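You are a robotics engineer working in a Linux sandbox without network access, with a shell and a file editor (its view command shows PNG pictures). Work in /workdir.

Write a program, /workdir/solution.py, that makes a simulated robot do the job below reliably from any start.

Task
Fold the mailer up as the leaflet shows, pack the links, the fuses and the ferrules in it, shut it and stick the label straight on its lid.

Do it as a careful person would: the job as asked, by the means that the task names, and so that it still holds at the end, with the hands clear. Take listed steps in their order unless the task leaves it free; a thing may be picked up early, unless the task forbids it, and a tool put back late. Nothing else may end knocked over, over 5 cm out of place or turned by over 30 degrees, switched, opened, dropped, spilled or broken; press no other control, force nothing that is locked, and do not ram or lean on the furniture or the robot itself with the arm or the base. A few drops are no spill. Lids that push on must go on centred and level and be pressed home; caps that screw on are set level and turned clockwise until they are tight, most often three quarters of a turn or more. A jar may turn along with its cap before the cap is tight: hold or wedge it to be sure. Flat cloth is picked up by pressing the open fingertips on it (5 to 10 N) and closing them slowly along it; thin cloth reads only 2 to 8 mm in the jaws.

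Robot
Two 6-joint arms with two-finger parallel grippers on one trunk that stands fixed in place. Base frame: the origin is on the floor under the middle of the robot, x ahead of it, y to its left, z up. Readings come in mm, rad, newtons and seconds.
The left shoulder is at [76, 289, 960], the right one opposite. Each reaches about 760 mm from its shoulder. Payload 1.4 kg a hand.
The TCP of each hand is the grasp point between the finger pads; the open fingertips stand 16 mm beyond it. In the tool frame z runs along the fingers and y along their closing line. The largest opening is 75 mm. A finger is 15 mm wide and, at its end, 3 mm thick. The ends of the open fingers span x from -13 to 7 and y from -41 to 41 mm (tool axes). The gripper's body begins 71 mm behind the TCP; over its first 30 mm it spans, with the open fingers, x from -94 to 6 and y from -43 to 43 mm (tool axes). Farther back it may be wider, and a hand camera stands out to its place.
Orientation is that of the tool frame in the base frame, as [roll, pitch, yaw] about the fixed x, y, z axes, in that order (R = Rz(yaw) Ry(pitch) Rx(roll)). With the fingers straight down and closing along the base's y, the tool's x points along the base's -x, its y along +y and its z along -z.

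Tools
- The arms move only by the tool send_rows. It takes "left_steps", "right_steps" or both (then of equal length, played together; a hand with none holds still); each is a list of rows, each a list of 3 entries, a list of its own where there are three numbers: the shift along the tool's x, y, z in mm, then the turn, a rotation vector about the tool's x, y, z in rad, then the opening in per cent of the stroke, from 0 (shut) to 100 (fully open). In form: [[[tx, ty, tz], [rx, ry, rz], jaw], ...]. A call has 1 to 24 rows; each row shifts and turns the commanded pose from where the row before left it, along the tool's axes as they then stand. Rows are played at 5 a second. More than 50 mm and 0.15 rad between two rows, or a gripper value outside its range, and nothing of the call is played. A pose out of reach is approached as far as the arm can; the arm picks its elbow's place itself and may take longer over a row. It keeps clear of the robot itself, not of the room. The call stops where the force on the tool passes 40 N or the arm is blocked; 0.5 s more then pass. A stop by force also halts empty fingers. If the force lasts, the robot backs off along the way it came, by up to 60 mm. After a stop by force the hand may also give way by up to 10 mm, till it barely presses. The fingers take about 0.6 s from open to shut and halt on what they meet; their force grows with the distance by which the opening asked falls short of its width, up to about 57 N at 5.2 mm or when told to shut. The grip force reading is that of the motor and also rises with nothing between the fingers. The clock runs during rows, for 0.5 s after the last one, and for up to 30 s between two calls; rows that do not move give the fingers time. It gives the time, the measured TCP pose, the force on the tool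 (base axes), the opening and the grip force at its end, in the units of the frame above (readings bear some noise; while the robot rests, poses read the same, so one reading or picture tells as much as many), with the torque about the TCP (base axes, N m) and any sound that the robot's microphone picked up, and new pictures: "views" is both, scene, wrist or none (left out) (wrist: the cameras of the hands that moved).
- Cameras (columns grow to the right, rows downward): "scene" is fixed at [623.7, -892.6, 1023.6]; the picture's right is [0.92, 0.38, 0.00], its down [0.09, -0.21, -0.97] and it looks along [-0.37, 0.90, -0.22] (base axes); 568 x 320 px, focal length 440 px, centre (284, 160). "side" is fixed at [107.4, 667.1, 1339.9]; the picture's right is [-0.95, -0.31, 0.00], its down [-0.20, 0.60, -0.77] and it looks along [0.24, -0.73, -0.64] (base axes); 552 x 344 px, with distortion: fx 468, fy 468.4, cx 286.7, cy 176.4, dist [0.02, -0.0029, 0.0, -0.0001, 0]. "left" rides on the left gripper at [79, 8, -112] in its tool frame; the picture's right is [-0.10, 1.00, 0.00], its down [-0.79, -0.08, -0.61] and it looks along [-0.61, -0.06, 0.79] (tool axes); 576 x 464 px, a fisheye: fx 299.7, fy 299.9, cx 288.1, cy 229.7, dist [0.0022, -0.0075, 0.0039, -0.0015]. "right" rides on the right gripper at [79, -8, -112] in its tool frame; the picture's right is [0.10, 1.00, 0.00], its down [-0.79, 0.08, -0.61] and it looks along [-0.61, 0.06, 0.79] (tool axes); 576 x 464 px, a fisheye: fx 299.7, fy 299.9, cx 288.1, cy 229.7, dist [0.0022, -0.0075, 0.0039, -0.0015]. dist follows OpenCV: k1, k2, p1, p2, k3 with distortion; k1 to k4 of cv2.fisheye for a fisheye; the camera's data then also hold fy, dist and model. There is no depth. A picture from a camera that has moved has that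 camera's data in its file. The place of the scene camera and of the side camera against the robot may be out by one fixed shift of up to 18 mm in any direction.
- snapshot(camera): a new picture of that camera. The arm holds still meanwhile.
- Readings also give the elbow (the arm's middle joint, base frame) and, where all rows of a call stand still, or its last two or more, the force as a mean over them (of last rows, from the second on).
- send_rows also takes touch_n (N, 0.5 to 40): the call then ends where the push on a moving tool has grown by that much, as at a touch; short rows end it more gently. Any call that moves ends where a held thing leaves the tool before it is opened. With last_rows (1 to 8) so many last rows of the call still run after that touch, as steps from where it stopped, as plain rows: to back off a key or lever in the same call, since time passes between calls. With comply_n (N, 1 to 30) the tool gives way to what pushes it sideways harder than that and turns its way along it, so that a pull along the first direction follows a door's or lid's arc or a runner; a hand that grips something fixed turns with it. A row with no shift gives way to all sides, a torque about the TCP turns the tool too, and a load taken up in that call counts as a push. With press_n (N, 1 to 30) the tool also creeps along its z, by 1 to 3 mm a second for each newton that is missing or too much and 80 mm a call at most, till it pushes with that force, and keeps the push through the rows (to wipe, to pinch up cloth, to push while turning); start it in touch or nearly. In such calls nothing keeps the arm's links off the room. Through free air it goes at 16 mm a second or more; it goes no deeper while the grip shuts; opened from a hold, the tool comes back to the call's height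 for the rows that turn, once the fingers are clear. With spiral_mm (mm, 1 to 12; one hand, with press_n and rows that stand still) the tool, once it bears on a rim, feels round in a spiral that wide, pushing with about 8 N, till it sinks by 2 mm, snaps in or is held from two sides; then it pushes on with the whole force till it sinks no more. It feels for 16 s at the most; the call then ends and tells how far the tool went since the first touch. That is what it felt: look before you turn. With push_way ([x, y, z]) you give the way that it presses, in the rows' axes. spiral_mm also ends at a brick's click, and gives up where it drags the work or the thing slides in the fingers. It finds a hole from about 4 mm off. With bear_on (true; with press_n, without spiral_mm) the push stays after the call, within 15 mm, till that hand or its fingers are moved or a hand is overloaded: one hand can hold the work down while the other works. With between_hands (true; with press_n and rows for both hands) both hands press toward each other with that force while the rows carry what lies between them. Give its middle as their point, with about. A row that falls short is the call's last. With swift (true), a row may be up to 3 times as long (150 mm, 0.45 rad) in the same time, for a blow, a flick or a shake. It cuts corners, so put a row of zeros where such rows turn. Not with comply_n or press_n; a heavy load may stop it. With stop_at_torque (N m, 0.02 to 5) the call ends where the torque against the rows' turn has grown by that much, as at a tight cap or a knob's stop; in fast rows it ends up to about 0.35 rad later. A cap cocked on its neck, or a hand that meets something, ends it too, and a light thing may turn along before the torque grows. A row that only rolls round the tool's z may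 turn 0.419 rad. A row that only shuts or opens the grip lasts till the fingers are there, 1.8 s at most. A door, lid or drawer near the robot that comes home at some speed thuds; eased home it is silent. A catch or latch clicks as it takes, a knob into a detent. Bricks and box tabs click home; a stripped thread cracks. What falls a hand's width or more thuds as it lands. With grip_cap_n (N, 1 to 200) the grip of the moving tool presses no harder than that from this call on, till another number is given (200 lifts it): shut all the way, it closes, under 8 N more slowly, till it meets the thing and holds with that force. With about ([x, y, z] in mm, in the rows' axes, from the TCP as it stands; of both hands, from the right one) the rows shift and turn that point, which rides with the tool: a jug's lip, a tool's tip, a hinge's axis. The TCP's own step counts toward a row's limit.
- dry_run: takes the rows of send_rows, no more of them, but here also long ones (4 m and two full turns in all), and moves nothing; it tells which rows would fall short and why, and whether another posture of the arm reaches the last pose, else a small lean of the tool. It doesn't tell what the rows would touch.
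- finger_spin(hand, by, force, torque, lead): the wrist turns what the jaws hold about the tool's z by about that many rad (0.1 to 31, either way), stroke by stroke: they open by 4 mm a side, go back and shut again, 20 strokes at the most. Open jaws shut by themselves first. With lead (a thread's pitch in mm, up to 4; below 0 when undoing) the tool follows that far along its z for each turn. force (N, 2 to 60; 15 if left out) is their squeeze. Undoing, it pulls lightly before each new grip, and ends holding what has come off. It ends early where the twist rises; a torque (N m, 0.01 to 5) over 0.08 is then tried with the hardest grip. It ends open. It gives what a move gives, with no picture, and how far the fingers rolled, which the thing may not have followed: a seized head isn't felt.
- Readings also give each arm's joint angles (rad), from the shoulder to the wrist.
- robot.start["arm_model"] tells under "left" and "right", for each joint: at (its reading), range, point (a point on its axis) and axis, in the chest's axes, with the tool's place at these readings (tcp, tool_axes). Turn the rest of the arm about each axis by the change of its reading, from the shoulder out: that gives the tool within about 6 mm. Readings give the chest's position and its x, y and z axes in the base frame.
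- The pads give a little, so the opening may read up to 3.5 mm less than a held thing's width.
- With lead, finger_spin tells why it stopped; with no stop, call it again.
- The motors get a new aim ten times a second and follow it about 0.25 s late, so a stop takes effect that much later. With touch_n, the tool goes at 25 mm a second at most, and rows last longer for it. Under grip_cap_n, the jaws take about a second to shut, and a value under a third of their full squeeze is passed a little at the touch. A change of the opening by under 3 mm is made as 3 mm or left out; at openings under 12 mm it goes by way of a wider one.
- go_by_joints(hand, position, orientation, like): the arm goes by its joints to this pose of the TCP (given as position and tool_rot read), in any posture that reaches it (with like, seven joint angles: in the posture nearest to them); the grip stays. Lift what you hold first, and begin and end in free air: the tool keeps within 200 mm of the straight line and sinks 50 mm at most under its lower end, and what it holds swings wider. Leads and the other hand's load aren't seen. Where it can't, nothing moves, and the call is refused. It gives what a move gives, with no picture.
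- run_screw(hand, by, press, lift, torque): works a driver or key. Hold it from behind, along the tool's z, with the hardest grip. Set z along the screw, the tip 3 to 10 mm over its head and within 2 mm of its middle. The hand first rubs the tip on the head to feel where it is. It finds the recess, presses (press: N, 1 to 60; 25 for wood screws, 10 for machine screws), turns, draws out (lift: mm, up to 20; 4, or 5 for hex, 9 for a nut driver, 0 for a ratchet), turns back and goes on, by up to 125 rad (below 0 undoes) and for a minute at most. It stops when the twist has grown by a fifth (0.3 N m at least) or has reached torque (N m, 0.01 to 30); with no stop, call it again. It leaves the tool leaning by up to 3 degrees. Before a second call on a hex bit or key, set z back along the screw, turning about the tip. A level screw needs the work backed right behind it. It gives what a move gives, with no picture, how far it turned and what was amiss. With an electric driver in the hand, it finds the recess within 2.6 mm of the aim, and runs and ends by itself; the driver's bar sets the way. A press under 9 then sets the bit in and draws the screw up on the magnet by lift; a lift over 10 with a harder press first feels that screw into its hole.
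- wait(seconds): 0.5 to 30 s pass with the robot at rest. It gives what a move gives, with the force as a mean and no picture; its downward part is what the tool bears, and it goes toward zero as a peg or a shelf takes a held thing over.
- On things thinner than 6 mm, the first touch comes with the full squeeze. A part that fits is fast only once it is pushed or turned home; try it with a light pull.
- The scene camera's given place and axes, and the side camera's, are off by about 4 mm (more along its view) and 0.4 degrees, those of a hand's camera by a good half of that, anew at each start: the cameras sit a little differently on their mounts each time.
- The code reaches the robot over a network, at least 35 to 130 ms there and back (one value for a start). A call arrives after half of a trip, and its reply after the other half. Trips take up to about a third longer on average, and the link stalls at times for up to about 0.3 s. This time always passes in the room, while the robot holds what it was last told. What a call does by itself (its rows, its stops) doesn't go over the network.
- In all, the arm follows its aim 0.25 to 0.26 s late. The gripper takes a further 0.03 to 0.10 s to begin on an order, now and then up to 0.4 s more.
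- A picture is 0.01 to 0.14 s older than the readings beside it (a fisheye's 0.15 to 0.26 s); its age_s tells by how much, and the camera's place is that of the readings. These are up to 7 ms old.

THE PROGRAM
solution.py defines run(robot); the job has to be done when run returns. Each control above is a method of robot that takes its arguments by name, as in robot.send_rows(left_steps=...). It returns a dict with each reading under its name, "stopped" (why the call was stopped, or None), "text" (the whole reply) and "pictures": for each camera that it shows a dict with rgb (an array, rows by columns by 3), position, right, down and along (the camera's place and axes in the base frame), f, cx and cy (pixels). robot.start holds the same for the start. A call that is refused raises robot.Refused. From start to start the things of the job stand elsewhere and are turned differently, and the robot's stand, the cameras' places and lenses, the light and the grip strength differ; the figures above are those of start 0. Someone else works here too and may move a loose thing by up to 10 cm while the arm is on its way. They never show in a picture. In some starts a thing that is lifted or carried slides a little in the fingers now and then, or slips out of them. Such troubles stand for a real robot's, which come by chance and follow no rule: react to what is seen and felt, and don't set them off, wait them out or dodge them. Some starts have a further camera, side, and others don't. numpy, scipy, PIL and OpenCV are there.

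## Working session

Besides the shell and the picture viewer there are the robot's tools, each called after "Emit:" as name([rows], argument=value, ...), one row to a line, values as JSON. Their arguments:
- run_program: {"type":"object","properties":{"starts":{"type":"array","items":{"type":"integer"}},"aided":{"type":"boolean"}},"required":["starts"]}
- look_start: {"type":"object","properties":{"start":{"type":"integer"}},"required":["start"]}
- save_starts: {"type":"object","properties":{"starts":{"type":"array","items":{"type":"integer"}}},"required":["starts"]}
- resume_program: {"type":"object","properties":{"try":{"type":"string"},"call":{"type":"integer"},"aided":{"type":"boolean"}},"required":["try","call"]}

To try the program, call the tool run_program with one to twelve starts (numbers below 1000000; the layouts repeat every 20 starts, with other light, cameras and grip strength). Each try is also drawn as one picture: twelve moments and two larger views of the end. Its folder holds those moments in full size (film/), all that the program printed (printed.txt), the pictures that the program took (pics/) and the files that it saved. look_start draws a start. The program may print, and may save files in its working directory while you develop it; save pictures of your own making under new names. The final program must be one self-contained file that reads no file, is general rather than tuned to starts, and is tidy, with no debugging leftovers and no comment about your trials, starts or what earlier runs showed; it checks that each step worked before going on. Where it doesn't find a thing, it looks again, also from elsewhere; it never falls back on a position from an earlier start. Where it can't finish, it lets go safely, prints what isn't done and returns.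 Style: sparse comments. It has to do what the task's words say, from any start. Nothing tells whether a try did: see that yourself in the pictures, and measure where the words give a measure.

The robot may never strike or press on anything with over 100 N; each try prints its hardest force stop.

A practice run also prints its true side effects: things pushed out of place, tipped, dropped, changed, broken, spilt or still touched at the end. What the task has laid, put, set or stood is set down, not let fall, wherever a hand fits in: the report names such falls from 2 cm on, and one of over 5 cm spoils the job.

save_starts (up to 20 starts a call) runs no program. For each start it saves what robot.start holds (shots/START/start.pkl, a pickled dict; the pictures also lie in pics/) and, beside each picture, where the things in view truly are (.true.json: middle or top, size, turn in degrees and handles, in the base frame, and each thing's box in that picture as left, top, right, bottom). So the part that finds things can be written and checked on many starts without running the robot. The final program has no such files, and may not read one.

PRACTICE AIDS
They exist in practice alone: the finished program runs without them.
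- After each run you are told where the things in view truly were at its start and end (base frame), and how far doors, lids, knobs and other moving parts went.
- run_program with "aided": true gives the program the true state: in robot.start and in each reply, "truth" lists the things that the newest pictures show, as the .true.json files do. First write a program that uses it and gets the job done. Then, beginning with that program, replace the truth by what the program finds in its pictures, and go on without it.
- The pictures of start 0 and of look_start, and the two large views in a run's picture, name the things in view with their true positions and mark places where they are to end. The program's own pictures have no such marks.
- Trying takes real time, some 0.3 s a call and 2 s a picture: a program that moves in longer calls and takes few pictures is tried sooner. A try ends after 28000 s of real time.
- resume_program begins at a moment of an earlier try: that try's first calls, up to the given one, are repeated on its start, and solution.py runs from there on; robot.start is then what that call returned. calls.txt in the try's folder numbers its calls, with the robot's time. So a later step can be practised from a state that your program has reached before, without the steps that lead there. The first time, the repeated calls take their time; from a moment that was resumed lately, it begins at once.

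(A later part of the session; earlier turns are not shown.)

```bash
cd /workdir; cat src/g_run.py; cat see.py; cat b.py
```

```text
# ----------------------------------------------------------------- the job

THINGS = (*COLOURS, 'label')
CLEAR, FAINT = 0.47, 0.2
WORK_X = 378


class Job(Rig):
    """The robot together with what it knows of the table."""

    def __init__(self, robot):
        super().__init__(robot)
        self.hands = {name: Hand(self, name) for name in HANDS}
        self.sight = Sight(self.arms.values())
        self.sight.place[0] = 350
        self.things, self.seen = {}, {}
        self.label_laid = False

    @property
    def box(self):
        return self.sight.box()

    @property
    def angles(self):
        return dict(zip(CREASES, self.sight.angles))

    def need(self, name, low, high=180):
        angle = self.angles[name]
        if not low <= angle <= high:
            raise Trouble(f'the {name} stands at {angle:.0f} degrees')
        return angle

    def views(self, hands=HANDS):
        return [View(self.arms[hand], self.robot.snapshot(camera=hand)['pictures'][hand], self.arms.values()) for hand in hands]

    def keeping_aims(self, fit, *arguments):
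        """A fit changes where the hands are thought to be; they are not to move for that."""
        before = {hand: arm.tip() for hand, arm in self.arms.items()}
        result = fit(*arguments)
        for hand, arm in self.arms.items():
            arm.aim = arm.aim.but(T=arm.tip() @ inv(before[hand]) @ arm.aim.T)
        return result

    def look(self, expected=None, slid=6, strict=True, earlier=()):
        before, self.seen = self.box, dict(zip(HANDS, self.views()))
        if self.keeping_aims(self.sight.follow, [*self.seen.values(), *earlier], expected or {}, slid) < 0.05:
            raise Trouble('lost sight of the mailer')
        if strict and not lies_at(self, before, 4 * slid):
            raise Trouble('the mailer was moved')

    def survey(self):
        """Finds the flat card, and learns the arms' errors from several views of it."""
        sight, seen = self.sight, []
        stands = (((-10, 150, 215), 0, 0, 180), ((10, 125, 125), 35, 0, 180), ((50, 140, 125), 0, 42, 170), ((30, 130, 110), 0, 35, 90))
        room = {name: [hand.way(*stand) for stand in stands] for name, hand in self.hands.items()}
        for k in range(len(stands)):
            self.move({name: [ways[k]] for name, ways in room.items()}, free=True)
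            seen += self.views()
            if k == 0:
                sight.shift(seen, 154, 49)
            self.keeping_aims(sight.refine, seen, np.r_[20, 20, 0.1, np.full(len(CREASES), 0.5)])
        sight.settle()
        for name in THINGS:
            found = [(score + unit(view.camera()[:3, 3] - place[:3, 3])[2] / 2, place)
                     for view in seen for place, score in [find_thing(view, name)] if score > CLEAR]
            self.things[name] = max(found, key=lambda pair: pair[0])[1] if found else self.search(name)

    def spot(self, name, hand, before=None):
        """Where a thing was before, a faint sight of it will do."""
        place, score = find_thing(self.views([hand.name])[0], name, before)
        stayed = name in COLOURS and score > FAINT and before is not None and norm(gap(before, place)[:3]) < 8
        return place if stayed or score > CLEAR else None

    def search(self, name):
        """Looks for a thing from several places above its side of the table."""
        hand = self.hands[LEFT if name == 'label' else RIGHT]
        for x, y in ((370, 300), (450, 260), (400, 400), (310, 220)):
            hand.reach(Way(pose((x, y * SIDE[hand.name], 930), axes((0.1, 0, -1), (-1, 0, 0))), 0))
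            place = self.spot(name, hand)
            if place is not None:
                return place
        raise Trouble(f'found no {name}')

    def fetch(self, name, hand, ways):
        """Goes to a thing by stages, and starts over where it is not seen to lie as before."""
        stage = 0
        for _ in range(8):
            before = self.things[name]
            hand.reach(ways(before)[stage])
            place = self.spot(name, hand, before)
            if place is not None and norm(gap(before, place)[:2]) < (16, 8)[stage]:
                self.things[name] = place
                if stage:
                    return place
                stage = 1
                continue
            hand.reach(ways(before)[0])
            place = self.spot(name, hand, before) if stage else place
            self.things[name], stage = self.search(name) if place is None else place, 0
        raise Trouble(f'could not get to the {name}')

    def recover(self, creases):
        """Frees both hands and finds out, from two heights, how the mailer and the given creases stand."""
        for _ in range(3):
            try:
                for hand in self.hands.values():
                    withdraw(hand)
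                self.move({name: [rest(hand, 250)] for name, hand in self.hands.items()}, free=True)
                above = self.views()
                self.move({name: [rest(hand)] for name, hand in self.hands.items()}, free=True)
                return self.look({name: self.angles[name] for name in creases}, 40, False, above)
            except Trouble as trouble:
                print('While backing away:', trouble)

    def attempt(self, step, creases, *arguments):
        for tries_left in (3, 2, 1, 0):
            try:
                return step(self, *arguments)
            except Trouble as trouble:
                if not tries_left:
                    raise
                print('Trying again:', trouble)
                self.recover(creases)

    def choose_spot(self):
        """How far left to work, so that the card clears the cartons' board and the hand clears the label feeder."""
        def room(y):
            used = np.vstack([apply(on_table(self.near_x(), y, 8), EDGE_AT), apply(on_table(WORK_X, y), [(88, -125, 0), (85, -160, 0), (-5, -275, 0)])])
            board = min((abs(apply(inv(self.things[name]), used)[:, :2]) - (58, 40)).max(1).min() for name in COLOURS)
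            return min(board - 10, self.things['label'][1, 3] - y - 332, 0) - 0.05 * abs(y)
        return max(range(-80, 61, 4), key=room)

    def near_x(self):
        return np.clip(self.box[0, 3], 308, 365)


def on_table(x, y, turn=0):
    return flat(x, y, TABLE + HALF_CARD, math.radians(turn))


def set_up_back(job):
    left = job.hands[LEFT]
    if job.angles['back wall'] < 75:
        drag(job, on_table(job.near_x(), job.choose_spot(), 8))
        if job.angles['back wall'] < 15 or job.angles['front wall'] < 12:
            crease_walls(left)
        raise_back_wall(left)


def set_up_front(job):
    if job.angles['front wall'] < 75:
        drag(job, on_table(WORK_X, job.choose_spot()))
        raise_front_wall(job.hands[LEFT])


def packing_spot(job, name):
    return on_table(385, np.clip(job.things[name][1, 3] + WING_ROOM, 0, 130))


def close_side(job, side):
    hand, y = job.hands[side], job.choose_spot()
    grip_front_wall(hand.other)
    if job.angles[side + ' wall top'] < 80:
        y = y if side == RIGHT else min(y, job.things['label'][1, 3] - 400)
        slide(hand.other, on_table(WORK_X, y, y / 16 * (y * SIDE[side] < 0)))
        fold_side(hand, side == RIGHT)
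    if side == LEFT:
        slide(hand.other, packing_spot(job, next(iter(COLOURS))))
    free_front_wall(hand.other)


def bring(job, spot):
    right = job.hands[RIGHT]
    if not lies_at(job, spot, 20):
        right.reach(rest(right))
        grip_front_wall(right)
        slide(right, spot)
        free_front_wall(right)


def put_in(job, name):
    right = job.hands[RIGHT]
    if lies_inside(right, name):
        return
    if right.place(Way(job.things[name], 0))[1] < WING_ROOM - 15 or not lies_at(job, on_table(385, np.clip(job.box[1, 3], 0, 130)), 25):
        right.reach(round_wing(right)[0])
        bring(job, packing_spot(job, name))
    pack(right, name, HALF_CARD + CARTON[2] * list(COLOURS).index(name))
    if not lies_inside(right, name):
        raise Trouble(f'the {name} are not in the box')


def lid_spot(job):
    return on_table(385, min(0, job.things['label'][1, 3] - 300))


def set_tuck(job):
    left, right = job.hands.values()
    if job.angles['tuck flap'] < 40:
        right.reach(round_wing(right)[0], rest(right))
        bring(job, lid_spot(job))
        grip_lid(left)
        fold_tuck(right)
        right.reach(rest(right))
        free_lid(left)


def set_wing(job, side):
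    hand = job.hands[side]
    if job.angles[side + ' lid wing'] < 83:
        bring(job, lid_spot(job))
        grip_front_wall(hand.other)
        fold_wing(hand)
        hand.reach(rest(hand))
        free_front_wall(hand.other)


def shut(job):
    if job.angles['lid'] < 84:
        shut_lid(job.hands[RIGHT])
    job.need('lid', 84)
    job.need('tuck flap', 80)
    job.sight.assume({'lid': 91, 'tuck flap': 88}, True)


def stick_label(job):
    left, right = job.hands.values()
    right.reach(rest(right))
    if not job.label_laid:
        if not left.keeps:
            peel_label(left)
        turned = label_in_hand(left)
        if turned is None:
            left.keeps = False
            raise Trouble('the label is not in the fingers')
        lay_label(left, turned)
    askew = label_on_lid(right)
    right.reach(rest(right))
    if askew is None:
        raise Trouble('the label is not on the lid')
    if abs(askew) > 9:
        print(f'The label lies {abs(askew):.0f} degrees askew.')


STEPS = (
    ('raising the back wall', set_up_back, ('back wall', 'front wall', 'left back ear', 'right back ear')),
    ('raising the front wall', set_up_front, ('front wall', 'left front ear', 'right front ear')),
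    *((f'closing the {side} side', close_side, [f'{side} {part}' for part in ('front ear', 'back ear', 'outer wall', 'inner wall')], side)
      for side in (RIGHT, LEFT)),
    *((f'packing the {name}', put_in, (), name) for name in COLOURS),
    ('folding the tuck flap', set_tuck, ('tuck flap',)),
    *((f'folding the {side} wing', set_wing, (side + ' lid wing',), side) for side in (RIGHT, LEFT)),
    ('shutting the lid', shut, ('lid', 'tuck flap')),
    ('sticking the label on', stick_label, ()))


def run(robot):
    job, to_do = Job(robot), list(STEPS)
    try:
        job.survey()
        while to_do:
            job.attempt(*to_do[0][1:])
            to_do.pop(0)
        print('The mailer is folded, packed, shut and labelled.')
    except (Trouble, robot.Refused, ValueError) as trouble:
        print(f'Gave up: {trouble}. Not done:', ', '.join(step[0] for step in to_do))
        for hand in job.hands.values():
            hand.keeps = False
            with suppress(Trouble, robot.Refused):
                withdraw(hand)
# dev: loads the code base and draws overlays
import glob,sys,pickle,json,time
from scipy.linalg import block_diag
exec(''.join(open(f).read() for f in sorted(glob.glob('/workdir/src/[a-g]_*.py'))))
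np.set_printoptions(precision=1,suppress=True,linewidth=170)
def truth(s): return {t['name']:t for f in glob.glob(f'/workdir/shots/{s}/pics/*.true.json') for t in json.load(open(f))['things']}
def overlay(S,v,k=1.5,gain=1):
    im=cv2.resize(np.uint8(np.clip(v.lens['rgb'][...,::-1]*float(gain),0,255)),None,fx=k,fy=k,interpolation=cv2.INTER_CUBIC); e=Edges(v,S.frames(),S.angles); m,sh=e.match(np.hypot(1,1.2*e.per_mm))
    for c in cv2.findContours(np.uint8(cv2.resize(v.free,None,fx=k,fy=k)<5000),cv2.RETR_LIST,1)[0]: cv2.polylines(im,[c],True,(255,120,0))
    for p,s,i in zip(e.at,sh,e.inner): cv2.circle(im,tuple(np.int32(((p+.5)*k-.5)*8)),10,((0,255,255) if i else (0,255,0)) if s>.3 else (0,0,255),-1,cv2.LINE_AA,3)
    return im
def sheet(ims,cols=3,out='/workdir/v/a.png'):
    ims=list(ims)
    while len(ims)%cols: ims.append(ims[0]*0)
    cv2.imwrite(out,np.vstack([np.hstack(ims[i:i+cols]) for i in range(0,len(ims),cols)]))
import os
exec(open('/workdir/x_dev.py').read().replace("LOG=open('log.txt','w')","LOG=sys.stdout").replace('def print','def _print'))
def picture(run,n,hand):
    f=f'{run}/pics/{n:03d}_{hand}'; d=json.load(open(f+'.json')); d['rgb']=cv2.imread(f+'.png')[...,::-1].copy(); return d
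def pictures(run): return sorted((int(os.path.basename(f).split('_')[0]),f.split('_')[-1][:-4]) for f in glob.glob(run+'/pics/*.png'))
def looks(run):
    "yields record, job before the look, views"
    P=pictures(run); T=[(a[0],b[0]) for a,b,c in zip(P,P[1:],P[2:]) if (a[1],b[1],c[1])==('left','right','scene') and a[0]]
    for rec in pickle.load(open(run+'/looks.pkl','rb')):
        j=unplain(Dev,rec['before'])
        if 'pics' in rec: pics=[{**p,'rgb':cv2.imdecode(p['rgb'],1)} for p in rec['pics']]
        else: pics=[picture(run,n,h) for n,h in zip(T.pop(0),HANDS)]
        yield rec,j,(lambda j=j,pics=pics:[View(j.arms[h],p,j.arms.values()) for h,p in zip(HANDS,pics)])
def spots(run):
    for rec in pickle.load(open(run+'/spots.pkl','rb')):
        j=unplain(Dev,rec['before']); p=rec['pic']; p={**p,'rgb':cv2.imdecode(p['rgb'],1)}
        yield rec,j,View(j.arms[rec['hand']],p,j.arms.values())
def show(v,T=None,size=None,z=0):
    im=np.uint8(v.lens['rgb'][...,::-1]).copy()
    for c in cv2.findContours(np.uint8(v.free<5000),cv2.RETR_LIST,1)[0]: cv2.polylines(im,[c],True,(255,120,0))
    if T is not None: [cv2.circle(im,tuple(p),10,(0,255,255),-1,cv2.LINE_AA,3) for p in np.int32(v.pixels(apply(inv(v.camera())@T,border(size,0)+UP*z))*8)]
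    return im
import sys, pickle, glob, os
# b.py "code" [run call]
src=''.join(open(f).read() for f in sorted(glob.glob('src/[a-g]_*.py'))).replace('\ndef run(robot)','\ndef final(robot)')+open('x_dev.py').read()
st=pickle.load(open(glob.glob(f'runs/{sys.argv[2]}*/states.pkl')[0],'rb'))[int(sys.argv[3])] if len(sys.argv)>2 else None
code=src+f'\nSTATE={st!r}\ndef run(robot):\n    g=job=begin(robot); L,R=g.hands.values()\n    try:\n        '+sys.argv[1].replace('\n','\n        ')+'\n        log(g.n,"END",g.clock)\n    except Trouble as e: log(g.n,"TROUBLE",str(e)[:150])\n    except Exception:\n        import traceback; log(traceback.format_exc()[-700:])\n    finally: g.dump()\n'
compile(code,'s','exec'); open('solution.py','w').write(code)
```

```bash
cd /workdir; cat src/d_sight.py; cat x_dev.py
```

```text
# ------------------------------------------------------------------ seeing

def corners(*spans):
    return np.stack(np.meshgrid(*[np.linspace(a, b, 3) for a, b in spans]), -1).reshape(-1, 3)


def grid(xs, ys, z=0.0):
    return np.stack(np.meshgrid(np.arange(*xs), np.arange(*ys), [float(z)]), -1).reshape(-1, 3)


def gripper_parts(width):
    """Convex parts of a gripper in its tool frame."""
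    profile = ((16, 3, -5), (0, 6, -14), (-14, 9, -24), (-34, 17, -42), (-52, 25, -66), (-62, 25, -94))
    parts = [np.vstack([corners((x, 6), (s * width / 2, s * (width / 2 + y)), (z, z)) for z, y, x in profile[k:k + 4]])
             for s in (1, -1) for k in (0, 2)]
    return parts + [corners((-94, 8), (-46, 46), (-95, -58)), corners((-94, -60), (-62, 62), (-95, -70)),
                    corners((-76, -12), (-32, 32), (-210, -95)), corners((-20, 96), (-20, 20), (-130, -106))]


class View:
    """A hand camera's picture, with the joint angles it was taken at."""

    def __init__(self, arm, picture, arms):
        self.arm, self.lens = arm, picture
        self.q = inverse(arm.hand, camera_pose(picture) @ inv(arm.mount))[0] - arm.slack() - FLEX * arm.torque(arm.aim)
        self.jitter = np.zeros(6)
        self.shaky = 1 + norm(arm.aim.load[:3]) / 9 + 3 * (self.q[2] < 0.7)
        self.rgb = cv2.GaussianBlur(picture['rgb'].astype(np.float32), (0, 0), 0.7)
        self.free = self.room_before_grippers(arms)
        if arm.white is None:
            arm.white = self.table_colour()
        self.rgb /= arm.white
        self.light = self.rgb.mean(2)
        self.tint = self.rgb[..., 0] - self.rgb[..., 2]
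        self.brown = self.tint / (3 * self.light + 12)

    def joints(self):
        return self.q + self.arm.bias(self.q) + self.jitter

    def camera(self):
        return forward(self.arm.hand, self.joints()) @ self.arm.mount @ twist(self.arm.error[12:])

    def pixels(self, P):
        """Projects points that are given in the camera's frame."""
        lens = self.lens
        r = np.hypot(P[..., 0], P[..., 1]) + 1e-9
        a = np.minimum(np.arctan2(r, P[..., 2]), 1.5)
        scale = a * np.polyval(np.r_[lens['dist'][::-1], 1], a * a) / r
        return P[..., :2] * scale[..., None] * (lens['f'], lens['fy']) + (lens['cx'], lens['cy'])

    def room_before_grippers(self, arms):
        """For each pixel, how far the view is free of both grippers and of the lens's rim."""
        rows, columns = np.indices(self.rgb.shape[:2])
        radius = np.hypot(columns - self.lens['cx'], rows - self.lens['cy'])
        free = np.where(radius < 1.02 * self.lens['f'], 1e4, 0).astype(np.float32)
        for arm in arms:
            into = inv(self.camera()) @ arm.tip() @ TO_TCP
            for part in gripper_parts(arm.width)[:-1 if arm is self.arm else None]:
                P = apply(into, part)
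                P = P[P[:, 2] > 0]
                if len(P):
                    hull = cv2.convexHull(self.pixels(P).astype(np.int32))
                    free = np.minimum(free, cv2.fillConvexPoly(free.copy(), hull, float(norm(P, axis=1).min())))
        return cv2.erode(free, np.ones((9, 9), np.uint8), borderValue=0)

    def table_colour(self):
        """The table is the least brown of what lies in its plane."""
        at = self.pixels(apply(inv(self.camera()), grid((280, 620, 8), (-420, 420, 8), TABLE)))
        colours = self.rgb[tuple(at[self.at(self.free, at) > 1e3].astype(int).T[::-1])]
        colours = colours[np.argsort(colours[:, 0] / (colours[:, 2] + 1))]
        colour = np.median(colours[len(colours) // 8:len(colours) * 3 // 8], 0)
        return colour / colour.mean()

    @staticmethod
    def at(image, p):
        return map_coordinates(image, (p[..., 1], p[..., 0]), order=1)

    def cardness(self, p):
        return np.clip((self.at(self.brown, p) - 0.045) / 0.04, 0, 1)


CREASES = list(PANELS)[1:]


def carried_by(name):
    return [] if name == 'bottom' else [name] + carried_by(PANELS[name].parent)


CARRIES = np.array([[crease in carried_by(name) for crease in CREASES] for name in PANELS])


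def side_lines(outline):
    """Each side's start, its step to the next corner and its outward normal."""
    P = np.array(outline, float)
    D = np.roll(P, -1, 0) - P
    N = D[:, ::-1] * (1, -1) / norm(D, axis=1)[:, None]
    return P, D, N * np.sign(np.sum((P - P.mean(0)) * N, 1))[:, None]


def outline_samples(step=6):
    """Points round every panel: panel, the crease that they lie on (or -1), place and outward normal."""
    samples = []
    for index, (name, panel) in enumerate(PANELS.items()):
        for start, side, normal in zip(*side_lines(panel.outline)):
            count = int(norm(side) / step)
            for p in start + np.outer((np.arange(count) + 0.5) / max(count, 1), side):
                on = [k for k, crease in enumerate(CREASES) if name in (crease, PANELS[crease].parent)
                      and abs((p - PANELS[crease].hinge) @ PANELS[crease].axis[::-1]) < 0.1]
                notch_or_tab = not on and (abs(p[1]) < 15 and p[0] < 0 or abs(p[0]) < 14 and abs(p[1]) > 220)
                if not notch_or_tab:
                    samples.append((index, on[0] if on else -1, np.r_[p, 0], np.r_[normal, 0]))
    return [np.array(column) for column in zip(*samples)]


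def face_samples(step=16):
    P = grid((-116, 290, step), (-224, 230, step))
    inside = [(index, p) for index, (N, reach) in enumerate(FENCES) for p in P[(P[:, :2] @ N.T < reach - 3).all(1)]]
    return [np.array(column) for column in zip(*inside)]


FENCES = [(N, np.sum(P * N, 1)) for P, _, N in (side_lines(panel.outline) for panel in PANELS.values())]
EDGE_PANEL, EDGE_CREASE, EDGE_AT, EDGE_OUT = outline_samples()
FACE_PANEL, FACE_AT = face_samples()


def each(frames, P, point=1):
    return np.einsum('nij,nj->ni', frames[:, :3, :3], P) + point * frames[:, :3, 3]


def first_card(frames, eye, rays):
    """How far each ray goes before it meets a panel."""
    nearest = np.full(len(rays), np.inf)
    for frame, (N, reach) in zip(frames, FENCES):
        start, way = apply(inv(frame), eye), rays @ frame[:3, :3]
        far = -start[2] / (way[:, 2] + 1e-12)
        hit = (far > 0) & ((start[:2] + far[:, None] * way[:, :2]) @ N.T < reach).all(1)
        nearest[hit] = np.minimum(nearest, far)[hit]
    return nearest


def turn_about(points, ways):
    return np.hstack([np.cross(points, ways), ways])


class Edges:
    """The card's edges as one view should show them, and how each moves with every unknown."""

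    def __init__(self, view, frames, angles, only=None):
        self.view = view
        camera = view.camera()
        eye, into = camera[:3, 3], inv(camera)
        keep = np.r_[abs(angles) > 30, True][EDGE_CREASE] & (True if only is None else CARRIES[EDGE_PANEL, only])
        panel = EDGE_PANEL[keep]
        P, out, face = each(frames[panel], EDGE_AT[keep]), each(frames[panel], EDGE_OUT[keep], 0), frames[panel, :3, 2]
        along = np.cross(out, face)
        aside = np.cross(P - eye, along)
        slant = norm(aside, axis=1) / norm(P - eye, axis=1)
        aside *= (np.sign(np.sum(aside * out, 1)) / norm(aside, axis=1))[:, None]
        P = P + face * HALF_CARD * np.sign(np.sum(face * aside, 1))[:, None]
        rays = P + 2.5 * aside - eye
        far = norm(rays, axis=1)
        behind = first_card(frames, eye, rays / far[:, None])
        Q = apply(into, P)
        at = view.pixels(Q)
        seen = (behind > far - 4) & (slant > 0.3) & (view.at(view.free, at) > far)
        self.panel, self.far, self.inner, self.at = panel[seen], far[seen], np.isfinite(behind[seen]), at[seen]
        P, Q, along, aside = P[seen], Q[seen], along[seen], aside[seen]
        slopes = np.stack([view.pixels(Q + 0.1 * way) - self.at for way in camera[:3, :3]], 2) * 10
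        normal = np.einsum('nij,nj->ni', slopes, along)[:, ::-1] * (1, -1)
        pull = np.einsum('ni,nij->nj', normal, slopes)
        scale = (np.sign(np.sum(pull * aside, 1)) / norm(normal, axis=1))[:, None]
        self.normal, pull = normal * scale, pull * scale
        self.per_mm = norm(pull, axis=1)
        self.wrench = np.hstack([pull, np.cross(P, pull)])

    def match(self, spread):
        """Looks across each edge, spread pixels wide: gives where it lies and how well it shows."""
        view = self.view
        reach = int(min(2.2 * spread.max(initial=1), 36)) + 4
        steps = np.arange(-reach, reach + 1.0)
        line = self.at[:, None] + steps[:, None] * self.normal[:, None]
        light, tint, card = view.at(view.light, line), view.at(view.tint, line), view.cardness(line)
        free = view.at(view.free, line) > self.far[:, None]
        change = np.hypot(light[:, 2:] - light[:, :-2], tint[:, 2:] - tint[:, :-2]) / (light[:, 1:-1] + 10)
        before, here, after = change[:, 1:-3], change[:, 2:-2], change[:, 3:-1]
        inside = np.maximum(card[:, :-6], card[:, 2:-4])
        outside = np.where(self.inner[:, None], card[:, 6:], 1 - card[:, 6:])
        shown = np.clip((here - 0.04) / 0.1, 0, 1) * inside * outside * free[:, 3:-3] * (here >= np.maximum(before, after))
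        shown *= np.exp(-0.5 * (steps[3:-3] / spread[:, None]) ** 2)
        best = (np.arange(len(line)), (shown * (1 + np.minimum(here, 0.5))).argmax(1))
        fine = 0.5 * (before - after)[best] / np.minimum((before - 2 * here + after)[best], -1e-6)
        self.bare = 1 - card[:, :reach + 1].max(1)
        return steps[3:-3][best[1]] + np.clip(fine, -0.5, 0.5), shown[best]


class Sight:
    """Fits the mailer's place, its creases' angles and both arms' errors to pictures."""

    ARM_DOUBT = np.r_[[0.045] * 6, [0.014] * 6, [1.6] * 3, [0.003] * 3]
    ARM_DRIFT = np.r_[[0.0012] * 6, [0.0] * 12]
    JITTER = np.array([1.5, 1.5, 2, 2, 2, 4]) * 1e-3

    def __init__(self, arms):
        self.arms = list(arms)
        self.place = np.zeros(3)
        self.angles = np.zeros(len(CREASES))
        self.firm = np.zeros(len(CREASES), bool)
        self.arm_errors = np.zeros(36)
        self.arm_doubt = block_diag(*[self.first_doubt(arm.hand) for arm in self.arms])

    def first_doubt(self, hand):
        """The joints' errors go together such that the tool lies only some millimetres off."""
        T, points, turns = chain(hand, JOINT_MIDDLE)
        slopes = np.pad(np.cross(turns, T[:3, 3] - points).T, ((0, 0), (0, 12))) / [[3], [5], [3]]
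        return np.linalg.inv(np.diag(self.ARM_DOUBT ** -2) + slopes.T @ slopes)

    def box(self):
        return flat(*self.place[:2], TABLE + HALF_CARD, self.place[2])

    def put(self, box):
        self.place = np.r_[box[:2, 3], yaw_of(box)]

    def assume(self, angles, firm=False):
        for name, angle in angles.items():
            self.angles[CREASES.index(name)], self.firm[CREASES.index(name)] = angle, firm

    def frames(self):
        frames = panel_frames(dict(zip(CREASES, self.angles)))
        return self.box() @ np.array([frames[name] for name in PANELS])

    def slopes(self, edges, frames):
        """Pixels across each edge for a change of the place, the creases, the view's arm and its joints."""
        view = edges.view
        hinges = np.array([np.r_[PANELS[name].hinge, 0] for name in CREASES])
        ways = np.array([np.r_[PANELS[name].axis, 0] for name in CREASES])
        creases = turn_about(each(frames[1:], hinges), each(frames[1:], ways, 0)) * math.radians(1)
        place = np.vstack([np.eye(2, 6), turn_about(self.box()[:3, 3], UP)])
        camera = view.camera()
        mount = np.vstack([np.hstack([camera[:3, :3].T, np.zeros((3, 3))]), turn_about(camera[:3, 3], camera[:3, :3].T)])
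        joints = -edges.wrench @ turn_about(*chain(view.arm.hand, view.joints())[1:]).T
        arm = np.hstack([joints, joints * (view.q - JOINT_MIDDLE), -edges.wrench @ mount.T])
        arms = [arm * (other is view.arm) for other in self.arms]
        return np.hstack([edges.wrench @ place.T, edges.wrench @ creases.T * CARRIES[edges.panel], *arms]), joints

    def state(self, views):
        return np.hstack([self.place, self.angles] + [arm.error for arm in self.arms] + [view.jitter for view in views])

    def restore(self, views, state):
        self.place, self.angles, *rest = np.split(state.copy(), np.cumsum([3, len(CREASES), 18, 18] + [6] * len(views)))
        for arm, error in zip(self.arms, rest):
            arm.error = error
        for view, jitter in zip(views, rest[2:]):
            view.jitter = jitter

    def refine(self, views, spread, rounds=7):
        """Gauss-Newton from the present state toward the edges, which are sought in ever narrower bands."""
        doubt = block_diag(np.diag(spread ** 2), self.arm_doubt, *[np.diag((self.JITTER * view.shaky) ** 2) for view in views])
        known, mean = np.linalg.inv(doubt), self.state(views)
        mean[len(spread):] = np.r_[self.arm_errors, np.zeros(6 * len(views))]
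        for turn in range(rounds):
            frames, state = self.frames(), self.state(views)
            slopes, misses, trust, bands = [], [], [], []
            for k, view in enumerate(views):
                edges = Edges(view, frames, self.angles)
                J, joints = self.slopes(edges, frames)
                J = np.hstack([J] + [joints * (k == n) for n in range(len(views))])
                noise = np.hypot(0.5, np.where(edges.inner, 1.3, 0.5) * edges.per_mm)
                band = np.hypot(1.5 * noise, np.sqrt(np.sum(J @ doubt * J, 1)) * 1.5 * 0.6 ** turn)
                miss, shown = edges.match(band)
                slopes.append(J / noise[:, None])
                misses.append(miss / noise)
                trust.append(np.minimum(2 * shown, 1) / 6)
                bands.append(np.maximum(band / noise / 3, 1.2))
            J, miss, trust, band = map(np.concatenate, (slopes, misses, trust, bands))
            step = np.zeros(len(state))
            for _ in range(4):
                weight = trust / band ** 2 / (1 + ((miss - J @ step) / band) ** 2)
                total = known + J.T @ (J * weight[:, None])
                step = np.linalg.solve(total, J.T @ (weight * miss) + known @ (mean - state))
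            self.restore(views, state + step)
        self.doubt = np.linalg.inv(total)

    def settle(self):
        """What the last fit told about the arms is kept for the next."""
        arms = slice(3 + len(CREASES), 39 + len(CREASES))
        self.arm_errors = np.hstack([arm.error for arm in self.arms])
        self.arm_doubt = self.doubt[arms, arms] + np.diag(np.tile(self.ARM_DRIFT, 2) ** 2)

    def support(self, views, only=None, turn=0.0):
        """How well the edges show, or only those that one crease carries, give or take a turn of it."""
        frames, total, count = self.frames(), 0.0, 0
        for view in views:
            edges = Edges(view, frames, self.angles, only)
            play = abs(self.slopes(edges, frames)[0][:, 3 + only]) * turn if turn else 0
            shown = edges.match(np.hypot(np.hypot(1, 1.2 * edges.per_mm), play))[1]
            total += np.sum(shown - np.where(edges.inner, 0.25, 0.4) - edges.bare)
< truncated lines 299-334 >
... self.restore(views, start)
            self.shift(views, 112, 28)
            far = self.track(views, expected, 14)
            if far < max(fit + 0.1, 0.2):
                self.restore(views, near if fit > 0.05 else start)
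                return fit
            fit = far
        self.settle()
        return fit

    def shift(self, views, far, turn):
        """Tries places all round for the one where most of the card's faces fall on brown."""
        P = apply(inv(self.box()), each(self.frames()[FACE_PANEL], FACE_AT))
        for step in (14, 5):
            shifts = grid((-far, far + 1, step), (-far, far + 1, step))[:, None]
            tried = []
            for yaw in self.place[2] + np.radians(np.arange(-turn, turn + 0.1, step / 2)):
                moved = apply(flat(*self.place[:2], TABLE + HALF_CARD, yaw), P) + shifts
                score = sum(self.brownness(view, moved).sum(1) for view in views)
                tried.append((score.max(), *(self.place[:2] + shifts[score.argmax(), 0, :2]), yaw))
            self.place, far, turn = np.array(max(tried)[1:]), 15, 7.5

    @staticmethod
    def brownness(view, P):
        """1 where a point falls on brown, -1 where it falls on something else, 0 where it is hidden."""
        Q = apply(inv(view.camera()), P)
        at = view.pixels(Q)
        return (2 * view.cardness(at) - 1) * (view.at(view.free, at) > norm(Q, axis=-1))


CARTON = np.array([76.0, 46.0, 16.0])
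BOARD = TABLE + 9
PRINTED = 27.0
COLOURS = {'links': 2, 'fuses': 0, 'ferrules': 1}
LABEL = np.array([75.0, 55.0])
FEEDER_TOP = TABLE + 75
ANYWHERE = grid((275, 720, 7), (-600, 600, 7))
NEARBY = grid((-42, 43, 6), (-42, 43, 6))
OUTWARD = np.repeat([(-1, 0, 0), (0, -1, 0), (1, 0, 0), (0, 1, 0)], 7, 0)


def tone_at(view, tone, P):
    Q = apply(inv(view.camera()), P)
    at = view.pixels(Q)
    return np.where(view.at(view.free, at) > norm(Q, axis=-1), view.at(tone, at), 0.5)


def border(size, *grows):
    """Points round a rectangle, at given distances outside it."""
    P = OUTWARD + np.cross(UP, OUTWARD) * np.tile(np.linspace(-0.86, 0.86, 7), 4)[:, None]
    return np.vstack([P * (size[0] / 2 + grow, size[1] / 2 + grow, 0) for grow in grows])


def best_fit(view, pattern, frame, shifts, turns):
    """A pattern lists tones and the points where they should be high; gives the pose that suits it best, and how well."""
    tried = []
    for turn in np.radians(turns):
        score = sum(tone_at(view, tone, apply(frame, shifts[:, None] + P @ rot(UP * turn).T)).mean(1) for tone, P in pattern)
        tried.append((score.max() - len(pattern) + 1, *shifts[score.argmax()], turn))
    score, *place = max(tried)
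    return frame @ flat(*place), score


def polish(view, pattern, frame):
    for step in (3, 1.2, 0.5):
        span = (-3 * step, 3.1 * step, step)
        frame, score = best_fit(view, pattern, frame, grid(span, span), np.arange(*span))
    return frame, score


def find_patch(view, tone, size, plane, places, turn=90):
    """The pose of the rectangle in the plane in which the tone is high, and how clearly it shows (up to 1)."""
    pattern = (tone, border(size, -2, -5, -11)), (1 - tone, border(size, 2, 6))
    places = places[tone_at(view, tone, apply(plane, places)) > 0.7]
    if not len(places):
        return None, 0
    return polish(view, pattern, best_fit(view, pattern, plane, places[::len(places) // 1500 + 1], np.arange(-turn, turn, 15))[0])


def without_print(view, tone):
    size = 2 * int(np.clip(700 / (view.camera()[2, 3] - BOARD - CARTON[2]), 3, 8)) + 1
    return cv2.GaussianBlur(cv2.morphologyEx(tone.astype(np.float32), cv2.MORPH_CLOSE, np.ones((size, size))), (0, 0), 1)


def colour_tone(view, name):
    own, others = view.rgb[..., COLOURS[name]], np.delete(view.rgb, COLOURS[name], 2).max(2)
    return without_print(view, np.clip(((own - others) / (own + others + 15) - (0.22 if name == 'fuses' else 0.04)) / 0.12, 0, 1))


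def fit_carton(view, tones, carton):
    """A carton has its own colour but for a strip of black print along its top; also tells if wood lies round it."""
    own, wood, plain, printed = tones
    rim, half = border(CARTON, 0), UP * CARTON[2] / 2
    rays = apply(inv(carton), view.camera()[:3, 3]) - rim
    facing = np.sum(rays * OUTWARD, 1) / norm(rays, axis=1)
    coloured = np.vstack([border((CARTON[0], PRINTED), -2, -5) + half + (0, (PRINTED - CARTON[1]) / 2, 0)]
                         + [rim[facing > 0.25] + half * k for k in (-0.7, 0, 0.7)])
    strip = border((CARTON[0], CARTON[1] - PRINTED), -3, -7) + half + (0, PRINTED / 2, 0)
    around = border(CARTON, 2, 5) - half * np.tile(np.sign(facing), 2)[:, None]
    pattern = (own + 0.25 * plain, coloured), (0.5 + 0.25 * plain * (1 + printed), strip), (wood + 0.85 * plain, around)
    carton, score = polish(view, pattern, carton)
    return carton, score, tone_at(view, wood, apply(carton, around)).mean() > 0.3


def find_carton(view, name, before=None):
    """Looks on the board's level, and on the table's where no board shows round the carton."""
    own = colour_tone(view, name)
    wood = np.clip((view.brown - 0.05) / 0.06, 0, 1) * (1 - own)
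    printed = without_print(view, np.clip(5 - 5.5 * view.light / (without_print(view, view.light) + 1), 0, 1))
    tones = own, wood, 1 - own - wood, printed
    places = ANYWHERE if before is None else ANYWHERE[norm(ANYWHERE[:, :2] - before[:2, 3], axis=1) < 125]
    for ground in (BOARD, TABLE):
        patch = find_patch(view, own, (CARTON[0], PRINTED), pose(UP * (ground + CARTON[2])), places)[0]
        if patch is None:
            return None, 0
        guesses = [patch @ flat(0, 0, 0, turn) @ pose((0, (CARTON[1] - PRINTED) / 2, -CARTON[2] / 2)) for turn in (0, math.pi)]
        if before is not None:
            guesses.append(flat(*before[:2, 3], ground + CARTON[2] / 2, yaw_of(before)))
        carton, score, on_wood = max((fit_carton(view, tones, guess) for guess in guesses), key=lambda fit: fit[1])
        if on_wood:
            break
    return carton, score


def find_label(view, near=None):
    """Looks on the feeder's level, or near a given pose and in its plane."""
    white = view.rgb.min(2)
    if near is None:
        where, dull, bright = (pose(UP * FEEDER_TOP), ANYWHERE), 0.4 * np.percentile(white, 99.7), 0.8 * np.percentile(white, 99.7)
    else:
        where, seen = (near, NEARBY, 45), tone_at(view, white, apply(near, NEARBY * (0.6, 0.4, 0)))
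        dull, bright = np.percentile(seen, 85) * np.array([0.6, 0.85])
    return find_patch(view, without_print(view, np.clip((white - dull) / (bright - dull), 0, 1)), LABEL, *where)


def find_thing(view, name, before=None):
    return find_label(view) if name == 'label' else find_carton(view, name, before)

import pickle, time, sys, copy
np.set_printoptions(precision=1,suppress=True,linewidth=170)
LOG=open('log.txt','w')
def log(*a): LOG.write(' '.join(map(str,a))+'\n'); LOG.flush()
def short(n): return n.replace('left ','L').replace('right ','R').replace(' wall','').replace('wall ','').replace(' ear','E').replace('lid ','').replace(' flap','')
I=lambda v:','.join(str(int(round(x))) for x in v)
def plain(job):
    d={k:v for k,v in vars(job).items() if k not in ('robot','arms','hands','sight','states','looks','spots','move','seen')}
    return pickle.dumps((d,{h:{**vars(a),'aim':tuple(a.aim)} for h,a in job.arms.items()},{k:v for k,v in vars(job.sight).items() if k not in('arms','doubt','seen')}))
def unplain(cls,state,robot=None):
    d,A,S=pickle.loads(state); s=cls.__new__(cls); vars(s).update(d); s.robot=robot; s.arms={}; s.states={}; s.looks=[]; s.spots=[]
    for h,v in A.items(): a=s.arms[h]=Arm.__new__(Arm); a.adrift=True; vars(a).update(v); a.aim=Way(*a.aim)
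    s.hands={h:Hand(s,h) for h in HANDS}; s.sight=Sight(s.arms.values()); vars(s.sight).update(S); return s
PICS=[]
class Tap:
    "counts calls, keeps truth"
    def __init__(s,robot): s.r=robot; s.start=robot.start; s.Refused=robot.Refused; s.job=None
    def __getattr__(s,name):
        def f(**k):
            j=s.job
            if j.film and name=='send_rows': k['views']=j.film
            r=getattr(s.r,name)(**k); j.n+=1; j.clock=r.get('clock',j.clock)
            if name=='snapshot' and k['camera'] in HANDS: p=r['pictures'][k['camera']]; PICS.append({**p,'rgb':cv2.imencode('.png',p['rgb'])[1]})
            for t in r.get('truth',[]): j.true[t['name']]=t; j.fresh[t['name']]=j.n
            for l in r.get('text','').split('\n'):
                if re.search('leant|heard|stopped in|out of reach',l): log('  !',j.n,re.sub(r'out of reach, approached as far as the arm can: row \d+|the arm would ','',l)[:110])
            return r
        return f
class Dev(Job):
    def __init__(s,robot):
        s.n=0; s.clock=0; s.true={t['name']:t for t in robot.start.get('truth',[])}; s.fresh={}; s.states={}; s.looks=[]; s.spots=[]; s.gauge=None; s.told={}; s.film=None; s.loud=0; s.fix=1; s.depth=0
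        super().__init__(robot)
    def keeping_aims(s,*a): r=super().keeping_aims(*a); s.fit=r or 0; return r
    def save(s): s.states[s.n]=plain(s)
    def dump(s): pickle.dump(s.states,open('states.pkl','wb')); pickle.dump(s.looks,open('looks.pkl','wb')); pickle.dump(s.spots,open('spots.pkl','wb'))
    def move(s,paths,*a,**k):
        f=sys._getframe(1)
        while f.f_code.co_name in ('move','reach'): f=f.f_back
        s.depth+=1
        try: super().move(paths,*a,**k)
        finally:
            s.depth-=1
            if not s.depth:
                s.save()
                if s.loud: log(' ',s.n,f.f_code.co_name,*[f"{h[0]} e{I(inv(s.box)[:3,:3]@gap(s.aim(h).T,s.arms[h].tip())[:3]*(1,SIDE[h],1))} F{I(s.arms[h].force)} w{s.arms[h].width:.0f}" for h in paths],s.changes() if s.film else '')
    def wait(s,t): super().wait(t); s.save()
    def true_box(s): m=s.true['mailer']; return flat(*m['centre'][:2],721.4,math.radians(m['yaw']+90))
    def true_angles(s): return np.array([s.true.get('mailer '+n,{}).get('now',0) for n in CREASES])
    def changes(s):
        txt=''
        if not s.true: return txt
        B=s.true_box(); d=np.r_[B[:2,3],math.degrees(yaw_of(B)),s.true['mailer']['tilt'] or 0]
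        if abs(d-s.told.get('box',0)).max()>2.5: txt+=' box'+I(d); s.told['box']=d
        for n,a in zip(CREASES,s.true_angles()):
            if abs(a-s.told.get(n,0))>2.5: txt+=f' {short(n)}={a:.0f}'; s.told[n]=a
        for n in THINGS:
            t=s.true.get(n)
            if t:
                d=np.r_[t['centre'],t['yaw'],t['tilt'] or 0]
                rel=np.r_[apply(inv(B),t['centre']),t['yaw']-math.degrees(yaw_of(B)),d[4]]; s.told.setdefault(n+'r',rel)
                if abs(d-s.told.setdefault(n,d)).max()>3 and abs(rel-s.told[n+'r']).max()>2: txt+=f' {n}@'+I(rel); s.told[n]=d; s.told[n+'r']=rel
        return txt
    def survey(s):
        super().survey(); s.save()
        if s.true:
            s.gauge=s.box@inv(s.true_box())
            log(s.n,'surveyed',s.changes(),'gauge',I(gap(s.true_box(),s.box)*(1,1,1,57,57,57)),*[n[0:2]+I((s.things[n][:3,3]-apply(s.gauge,s.true[n]['centre']))[:2]) for n in THINGS])
    def spot(s,name,hand,*a):
        before=plain(s); r=super().spot(name,hand,*a); t=s.true.get(name); s.save()
        if t and s.gauge is not None:
            s.spots.append(dict(name=name,hand=hand.name,before=before,pic=PICS[-1],true=t))
            log(' ',s.n,'spot',name,r is not None and I(np.r_[r[:3,3]-apply(s.gauge,t['centre']),(math.degrees(yaw_of(r))-t['yaw']+90*(name=='label')+90)%180-90]),s.changes())
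        else: log(' ',s.n,'spot',name,r is not None and I(r[:3,3]))
        return r
    def look(s,expected=None,slid=6,strict=True,earlier=()):
        k=dict(slid=slid,strict=strict)
        before,n,t=plain(s),s.n,time.process_time(); s.sight.margins={}
        try: super().look(expected,earlier=earlier,**k)
        finally:
            t=time.process_time()-t; txt=''; m=s.n
            if s.true:
                s.robot.snapshot(camera='scene'); A=s.true_angles(); B=s.gauge@s.true_box(); e=gap(B,s.box)[[0,1,5]]*(1,1,57.3)
                txt=s.changes()+' | e'+I(e)+(f' FIT{s.fit:.2f}' if s.fit<.3 else ''); ok=np.array([s.fresh.get('mailer '+c,0)>=n for c in CREASES])
                for c,name in enumerate(CREASES):
                    d=s.sight.angles[c]-A[c]; mg=s.sight.margins.get(name)
                    if mg is not None or (abs(d)>5 and ok[c]): txt+=f" {short(name)}{d:+.0f}"+(f'({mg:.0f})' if mg is not None else '')+('' if ok[c] else '?')
                    if abs(d)>6 and ok[c] and s.fix: s.sight.angles[c]=A[c]; txt+='!'
                if (norm(e[:2])>9 or abs(e[2])>4) and s.fix: s.sight.put(B); txt+=' PLACE!'
                s.looks.append(dict(pics=PICS[-2:],n=n,m=m,before=before,expected=expected,k=k,angles=A,fresh=ok,box=B,true=copy.deepcopy(s.true)))
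            else: txt=f' fit{s.fit:.2f} box'+I(s.sight.place*(1,1,57.3))+''.join(f' {short(c)}={s.angles[c]:.0f}({g:.0f})' for c,g in s.sight.margins.items())
            log(f' {m} look'+txt+(f' {t:.0f}s' if t>4 else '')); s.save()
def traced(f):
    def g(*a,**k):
        j=getattr(a[0],'job',a[0])
        if not hasattr(j,'n'): return f(*a,**k)
        log(j.n,f.__name__,getattr(a[0],'name',' ')[0],*[x for x in a[1:3] if isinstance(x,(int,str))],f't={j.clock:.0f}'); j.save(); return f(*a,**k)
    return g
for name in 'drag slide crease_walls raise_back_wall raise_front_wall grip_front_wall fold_ear trim_back_wall stand_side roll_side latch_side pack grip_lid fold_tuck fold_wing shut_lid peel_label lay_label lies_inside withdraw'.split():
    if name in globals(): globals()[name]=traced(globals()[name])
def print(*a): log('##',*[str(x)[:120] for x in a])
def begin(robot):
    tap=Tap(robot); job=tap.job=unplain(Dev,STATE,tap) if STATE else Dev(tap); return job
def stepwise(g,film='both'):
    "every way a call of its own, with pictures"
    g.film=film; g.loud=1; old=g.move
    def move(paths,*a,**k):
        if len(paths)>1 or g.depth: return old(paths,*a,**k)
        (h,W),=paths.items()
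        for w in W: old({h:[w]},*a,**k)
    g.move=move
def snap(g,tag,hands=HANDS):
    before=plain(g); g.views(hands)
    if g.true: g.robot.snapshot(camera='scene')
    for h,p in zip(hands,PICS[-len(hands):]): g.spots.append(dict(name=tag,hand=h,before=before,pic=p,true=copy.deepcopy(g.true.get('label'))))
    t=g.true.get('label')
    if t: log(' ',g.n,'snap',tag,'label-tip',I(inv(g.box)[:3,:3]@(apply(g.gauge,t['centre'])-g.arms[LEFT].tip()[:3,3])),'yaw',t['yaw'],'tilt',t['tilt'],f'w{g.arms[LEFT].width:.1f}')
def whole(job, first=0):
    if not first: job.survey()
    for _, *step in STEPS[first:]: job.attempt(*step)
if 'lay_label' in globals():
    _lay=lay_label
    def lay_label(hand,slipped):
        g=hand.job
        if not hasattr(g,'n'): return _lay(hand,slipped)
        log(' turned',round(slipped*57.3,1))
        if g.true: snap(g,'hover',[RIGHT]); pass
        _lay(hand,slipped); g.film=None; g.loud=0
```

```bash
cd /workdir; tail -30 runs/116_start44/printed.txt | cut -c1-300; tail -40 runs/116_start44/calls.txt | cut -c1-200; ls runs/116_start44/pics | tail -40; ls runs/116_start44/film
```

```text
397 716.7 s send_rows
398 719.0 s send_rows
399 722.1 s send_rows
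400 742.7 s wait
401 745.0 s send_rows
402 745.1 s snapshot
403 745.1 s snapshot
404 745.7 s snapshot
405 747.9 s send_rows
406 750.7 s send_rows
407 750.7 s snapshot
408 752.8 s send_rows
409 752.8 s snapshot
410 754.3 s send_rows
411 757.7 s send_rows
412 761.6 s send_rows
413 767.0 s send_rows
414 768.6 s send_rows
415 768.6 s snapshot
416 768.7 s snapshot
417 768.8 s snapshot
418 769.0 s snapshot
419 769.0 s snapshot
420 769.8 s send_rows
421 773.0 s send_rows
422 775.1 s send_rows
423 777.1 s send_rows
424 779.5 s send_rows
425 783.2 s send_rows
426 786.0 s send_rows
427 789.0 s send_rows
428 791.9 s send_rows
429 794.9 s send_rows
430 797.8 s send_rows
431 799.8 s send_rows
432 801.6 s send_rows
433 801.6 s snapshot
434 801.7 s snapshot
435 801.9 s snapshot
436 803.9 s send_rows
407_scene.json
407_scene.png
415_left.json
415_left.png
416_right.json
416_right.png
417_scene.json
417_scene.png
422_left.json
422_left.png
423_right.json
423_right.png
424_scene.json
424_scene.png
430_left.json
430_left.png
431_right.json
431_right.png
432_scene.json
432_scene.png
435_left.json
435_left.png
437_left.json
437_left.png
443_left.json
443_left.png
444_right.json
444_right.png
445_scene.json
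445_scene.png
446_right.json
446_right.png
447_scene.json
447_scene.png
461_left.json
461_left.png
462_right.json
462_right.png
463_scene.json
463_scene.png
00_0s.png
01_53s.png
02_117s.png
03_204s.png
04_352s.png
05_419s.png
06_516s.png
07_575s.png
08_632s.png
09_698s.png
10_769s.png
11_804s.png
```

```bash
cd /workdir; python3 -c "
import cv2,numpy as np
R='runs/116_start44/pics/'
ims=[cv2.imread(R+f+'.png') for f in ('435_left','437_left','443_left','444_right','446_right','462_right')]
cv2.imwrite('v/a.png',np.vstack([np.hstack(ims[:3]),np.hstack(ims[3:])]))
"; cat src/b_motion.py
```

```text
# ------------------------------------------------------------------ motion

FRICTION = np.array([3, 12, 7, 5, 7, 5.5]) * 1e-3
BACKLASH = np.array([3.5, 1.5, 2, 2, 2, 7]) * 1e-3
JOINT_MIDDLE = np.array([0.5, 0.4, 1.7, 1.0, 1.4, 0.0])
STIFFNESS = np.array([80, 80, 80, 10, 10, 10]) * 1e3
FLEX = np.array([1, 0.8, 2, 2.5, 4.5, 4.5]) * 1e-6
TO_TIP = pose((0, 0, TIP))
TO_TCP = pose((0, 0, -TIP))
NO_LOAD = np.zeros(6)


class Trouble(Exception):
    """A step did not work."""


class Way(NamedTuple):
    """Fingertip pose, opening, force and torque to exert there, and mm per row on the way to it."""
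    T: np.ndarray
    jaw: float
    load: np.ndarray = NO_LOAD
    step: float = 25

    def but(self, **changes):
        return self._replace(**changes)

    def pushing(self, force, at=(0, 0, 0)):
        return self.but(load=self.load + np.r_[force, np.cross(self.T[:3, :3] @ at, force)])

    def moved(self, shift, step=20):
        return self.but(T=pose(shift) @ self.T, load=NO_LOAD, step=step)

    def drawn_back(self, by, step=15):
        return self.moved(-by * self.T[:3, 2], step)


def read_pose(reply, hand):
    return pose(reply[hand + '_position'], Rotation.from_euler('xyz', reply[hand + '_tool_rot']).as_matrix())


def camera_pose(picture):
    return pose(picture['position'], axes(picture['along'], picture['right']))


class Arm:
    """Turns wanted fingertip poses and loads into rows for one soft arm."""

    def __init__(self, hand, reply):
        self.hand = hand
        self.error = np.zeros(18)
        self.white = None
        self.trim = np.zeros(6)
        self.drag = np.zeros(6)
        self.read(reply)
        self.command, self.adrift = read_pose(reply, hand), True
        self.mount = inv(self.command) @ camera_pose(reply['pictures'][hand])
        self.aim = Way(self.tip(), 75.0)

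    def read(self, reply):
        self.q = inverse(self.hand, read_pose(reply, self.hand))[0]
        self.width = reply[self.hand + '_gripper_width']
        self.force = np.array(reply[self.hand + '_force'])

    def bias(self, q):
        """True less read joint angles; error holds their offsets and slopes, then the camera's misplacement."""
        return self.error[:6] + self.error[6:12] * (q - JOINT_MIDDLE)

    def slack(self):
        return BACKLASH * self.drag / FRICTION

    def torque(self, way):
        _, points, turns = chain(self.hand, self.joints(way)[0])
        return np.cross(turns, way.T[:3, 3] - points) @ way.load[:3] + turns @ way.load[3:]

    def tip(self):
        return forward(self.hand, self.q + self.bias(self.q) - self.slack()) @ TO_TIP

    def joints(self, way):
        return inverse(self.hand, way.T @ TO_TCP)

    def expand(self, ways):
        out, a = [], self.aim
        for b in ways:
            d, load = gap(a.T, b.T), b.load - a.load
            n = 1 + int(max(norm(d[:3]) / b.step, norm(d[3:]) / 0.105, abs(b.jaw - a.jaw) / 20,
                            norm(load[:3]) / 3, norm(load[3:]) / 300))
            out += [Way(blend(a.T, b.T, s), a.jaw + (b.jaw - a.jaw) * s, a.load + load * s, b.step)
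                    for s in np.arange(1, n + 1) / n]
            a = b
        return out

    def rows(self, ways):
        rows, last = [], self.joints(self.aim)[0]
        for way in ways:
            q = self.joints(way)[0]
            self.drag = np.clip(self.drag + 4 * (q - last), -FRICTION, FRICTION)
            last = q
            q = q - self.bias(q) + self.slack() + self.trim + self.drag + self.torque(way) / STIFFNESS
            E = inv(self.command) @ forward(self.hand, q)
            x = np.r_[E[:3, 3], rotvec(E[:3, :3])]
            x /= max(1, norm(x[:3]) / 49, norm(x[3:]) / 0.148)
            self.command = self.command @ twist(x)
            rows.append([x[:3].tolist(), x[3:].tolist(), float(np.clip(way.jaw / 0.75, 0, 100))])
        return rows

    def learn_sag(self):
        self.trim += 0.7 * np.clip(self.joints(self.aim)[0] - self.bias(self.q) + self.slack() - self.q, -0.06, 0.06)

    def restart(self):
        """After a stop the command is the measured pose, and the arm has sagged from it."""
        self.command, self.adrift = forward(self.hand, self.q + self.trim * (self.aim.load[2] > -5)), True
        self.aim = Way(self.tip(), self.aim.jaw)


class Rig:
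    """Both arms and the newest readings."""

    def __init__(self, robot):
        self.robot = robot
        self.arms = {hand: Arm(hand, robot.start) for hand in HANDS}
        self.heard = ''
        self.take(robot.start)

    def take(self, reply):
        for arm in self.arms.values():
            arm.read(reply)
        self.heard += ' '.join(re.findall(r'heard.*', reply.get('text', '')))
        return reply

    def aim(self, hand):
        return self.arms[hand].aim

    def wait(self, seconds):
        self.take(self.robot.wait(seconds=seconds))

    def move(self, paths, free=False, carrying=False, **options):
        """Plays each hand's ways; free tells that they end in free air."""
        plan = {hand: self.arms[hand].expand(ways) for hand, ways in paths.items()}
        count, done = max(map(len, plan.values())), 0
        plan = {hand: ways + ways[-1:] * (count - len(ways)) for hand, ways in plan.items()}
        while done < count:
            rows = {hand + '_steps': self.arms[hand].rows(ways[done:done + 24]) for hand, ways in plan.items()}
            reply = self.take(self.robot.send_rows(**rows, views='none', **options))
            why = reply['stopped'] or ''.join(re.findall(r'\w+ hand out of reach.*', reply['text'])[:1])
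            row = re.search(r'row (\d+)', why)
            done = min(count, done + (int(row.group(1)) if row else 24))
            for hand, ways in plan.items():
                self.arms[hand].aim = ways[done - 1]
            if why:
                self.after_stop(why, plan, carrying)
                done -= 'held thing' in why
                free &= done < count
        if free:
            for hand in plan:
                self.anchor(hand)
                self.arms[hand].learn_sag()

    def anchor(self, hand):
        """Rows only add to the commanded pose; a move by joints makes it known again."""
        arm = self.arms[hand]
        if arm.adrift:
            angles = Rotation.from_matrix(arm.command[:3, :3]).as_euler('xyz')
            with suppress(self.robot.Refused):
                reply = self.take(self.robot.go_by_joints(hand=hand, position=arm.command[:3, 3].tolist(), orientation=angles.tolist(),
                                                          like=np.insert(arm.q, 2, 0).tolist()))
                arm.adrift = False
                if reply['stopped']:
                    self.after_stop(reply['stopped'], [hand], True)

    def after_stop(self, why, moving, carrying):
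        """Work goes on after a row that fell a little short, or after springy card slipped between the jaws."""
        aims = {hand: arm.aim for hand, arm in self.arms.items()}
        for arm in self.arms.values():
            arm.restart()
        short = re.search(r'short by ([\d.]+) mm', why)
        if not (float(short.group(1)) < 25 if short else 'held thing' in why and not carrying):
            raise Trouble(why)
        for hand, aim in aims.items():
            if hand not in moving and aim.load.any():
                self.move({hand: [aim]})
```

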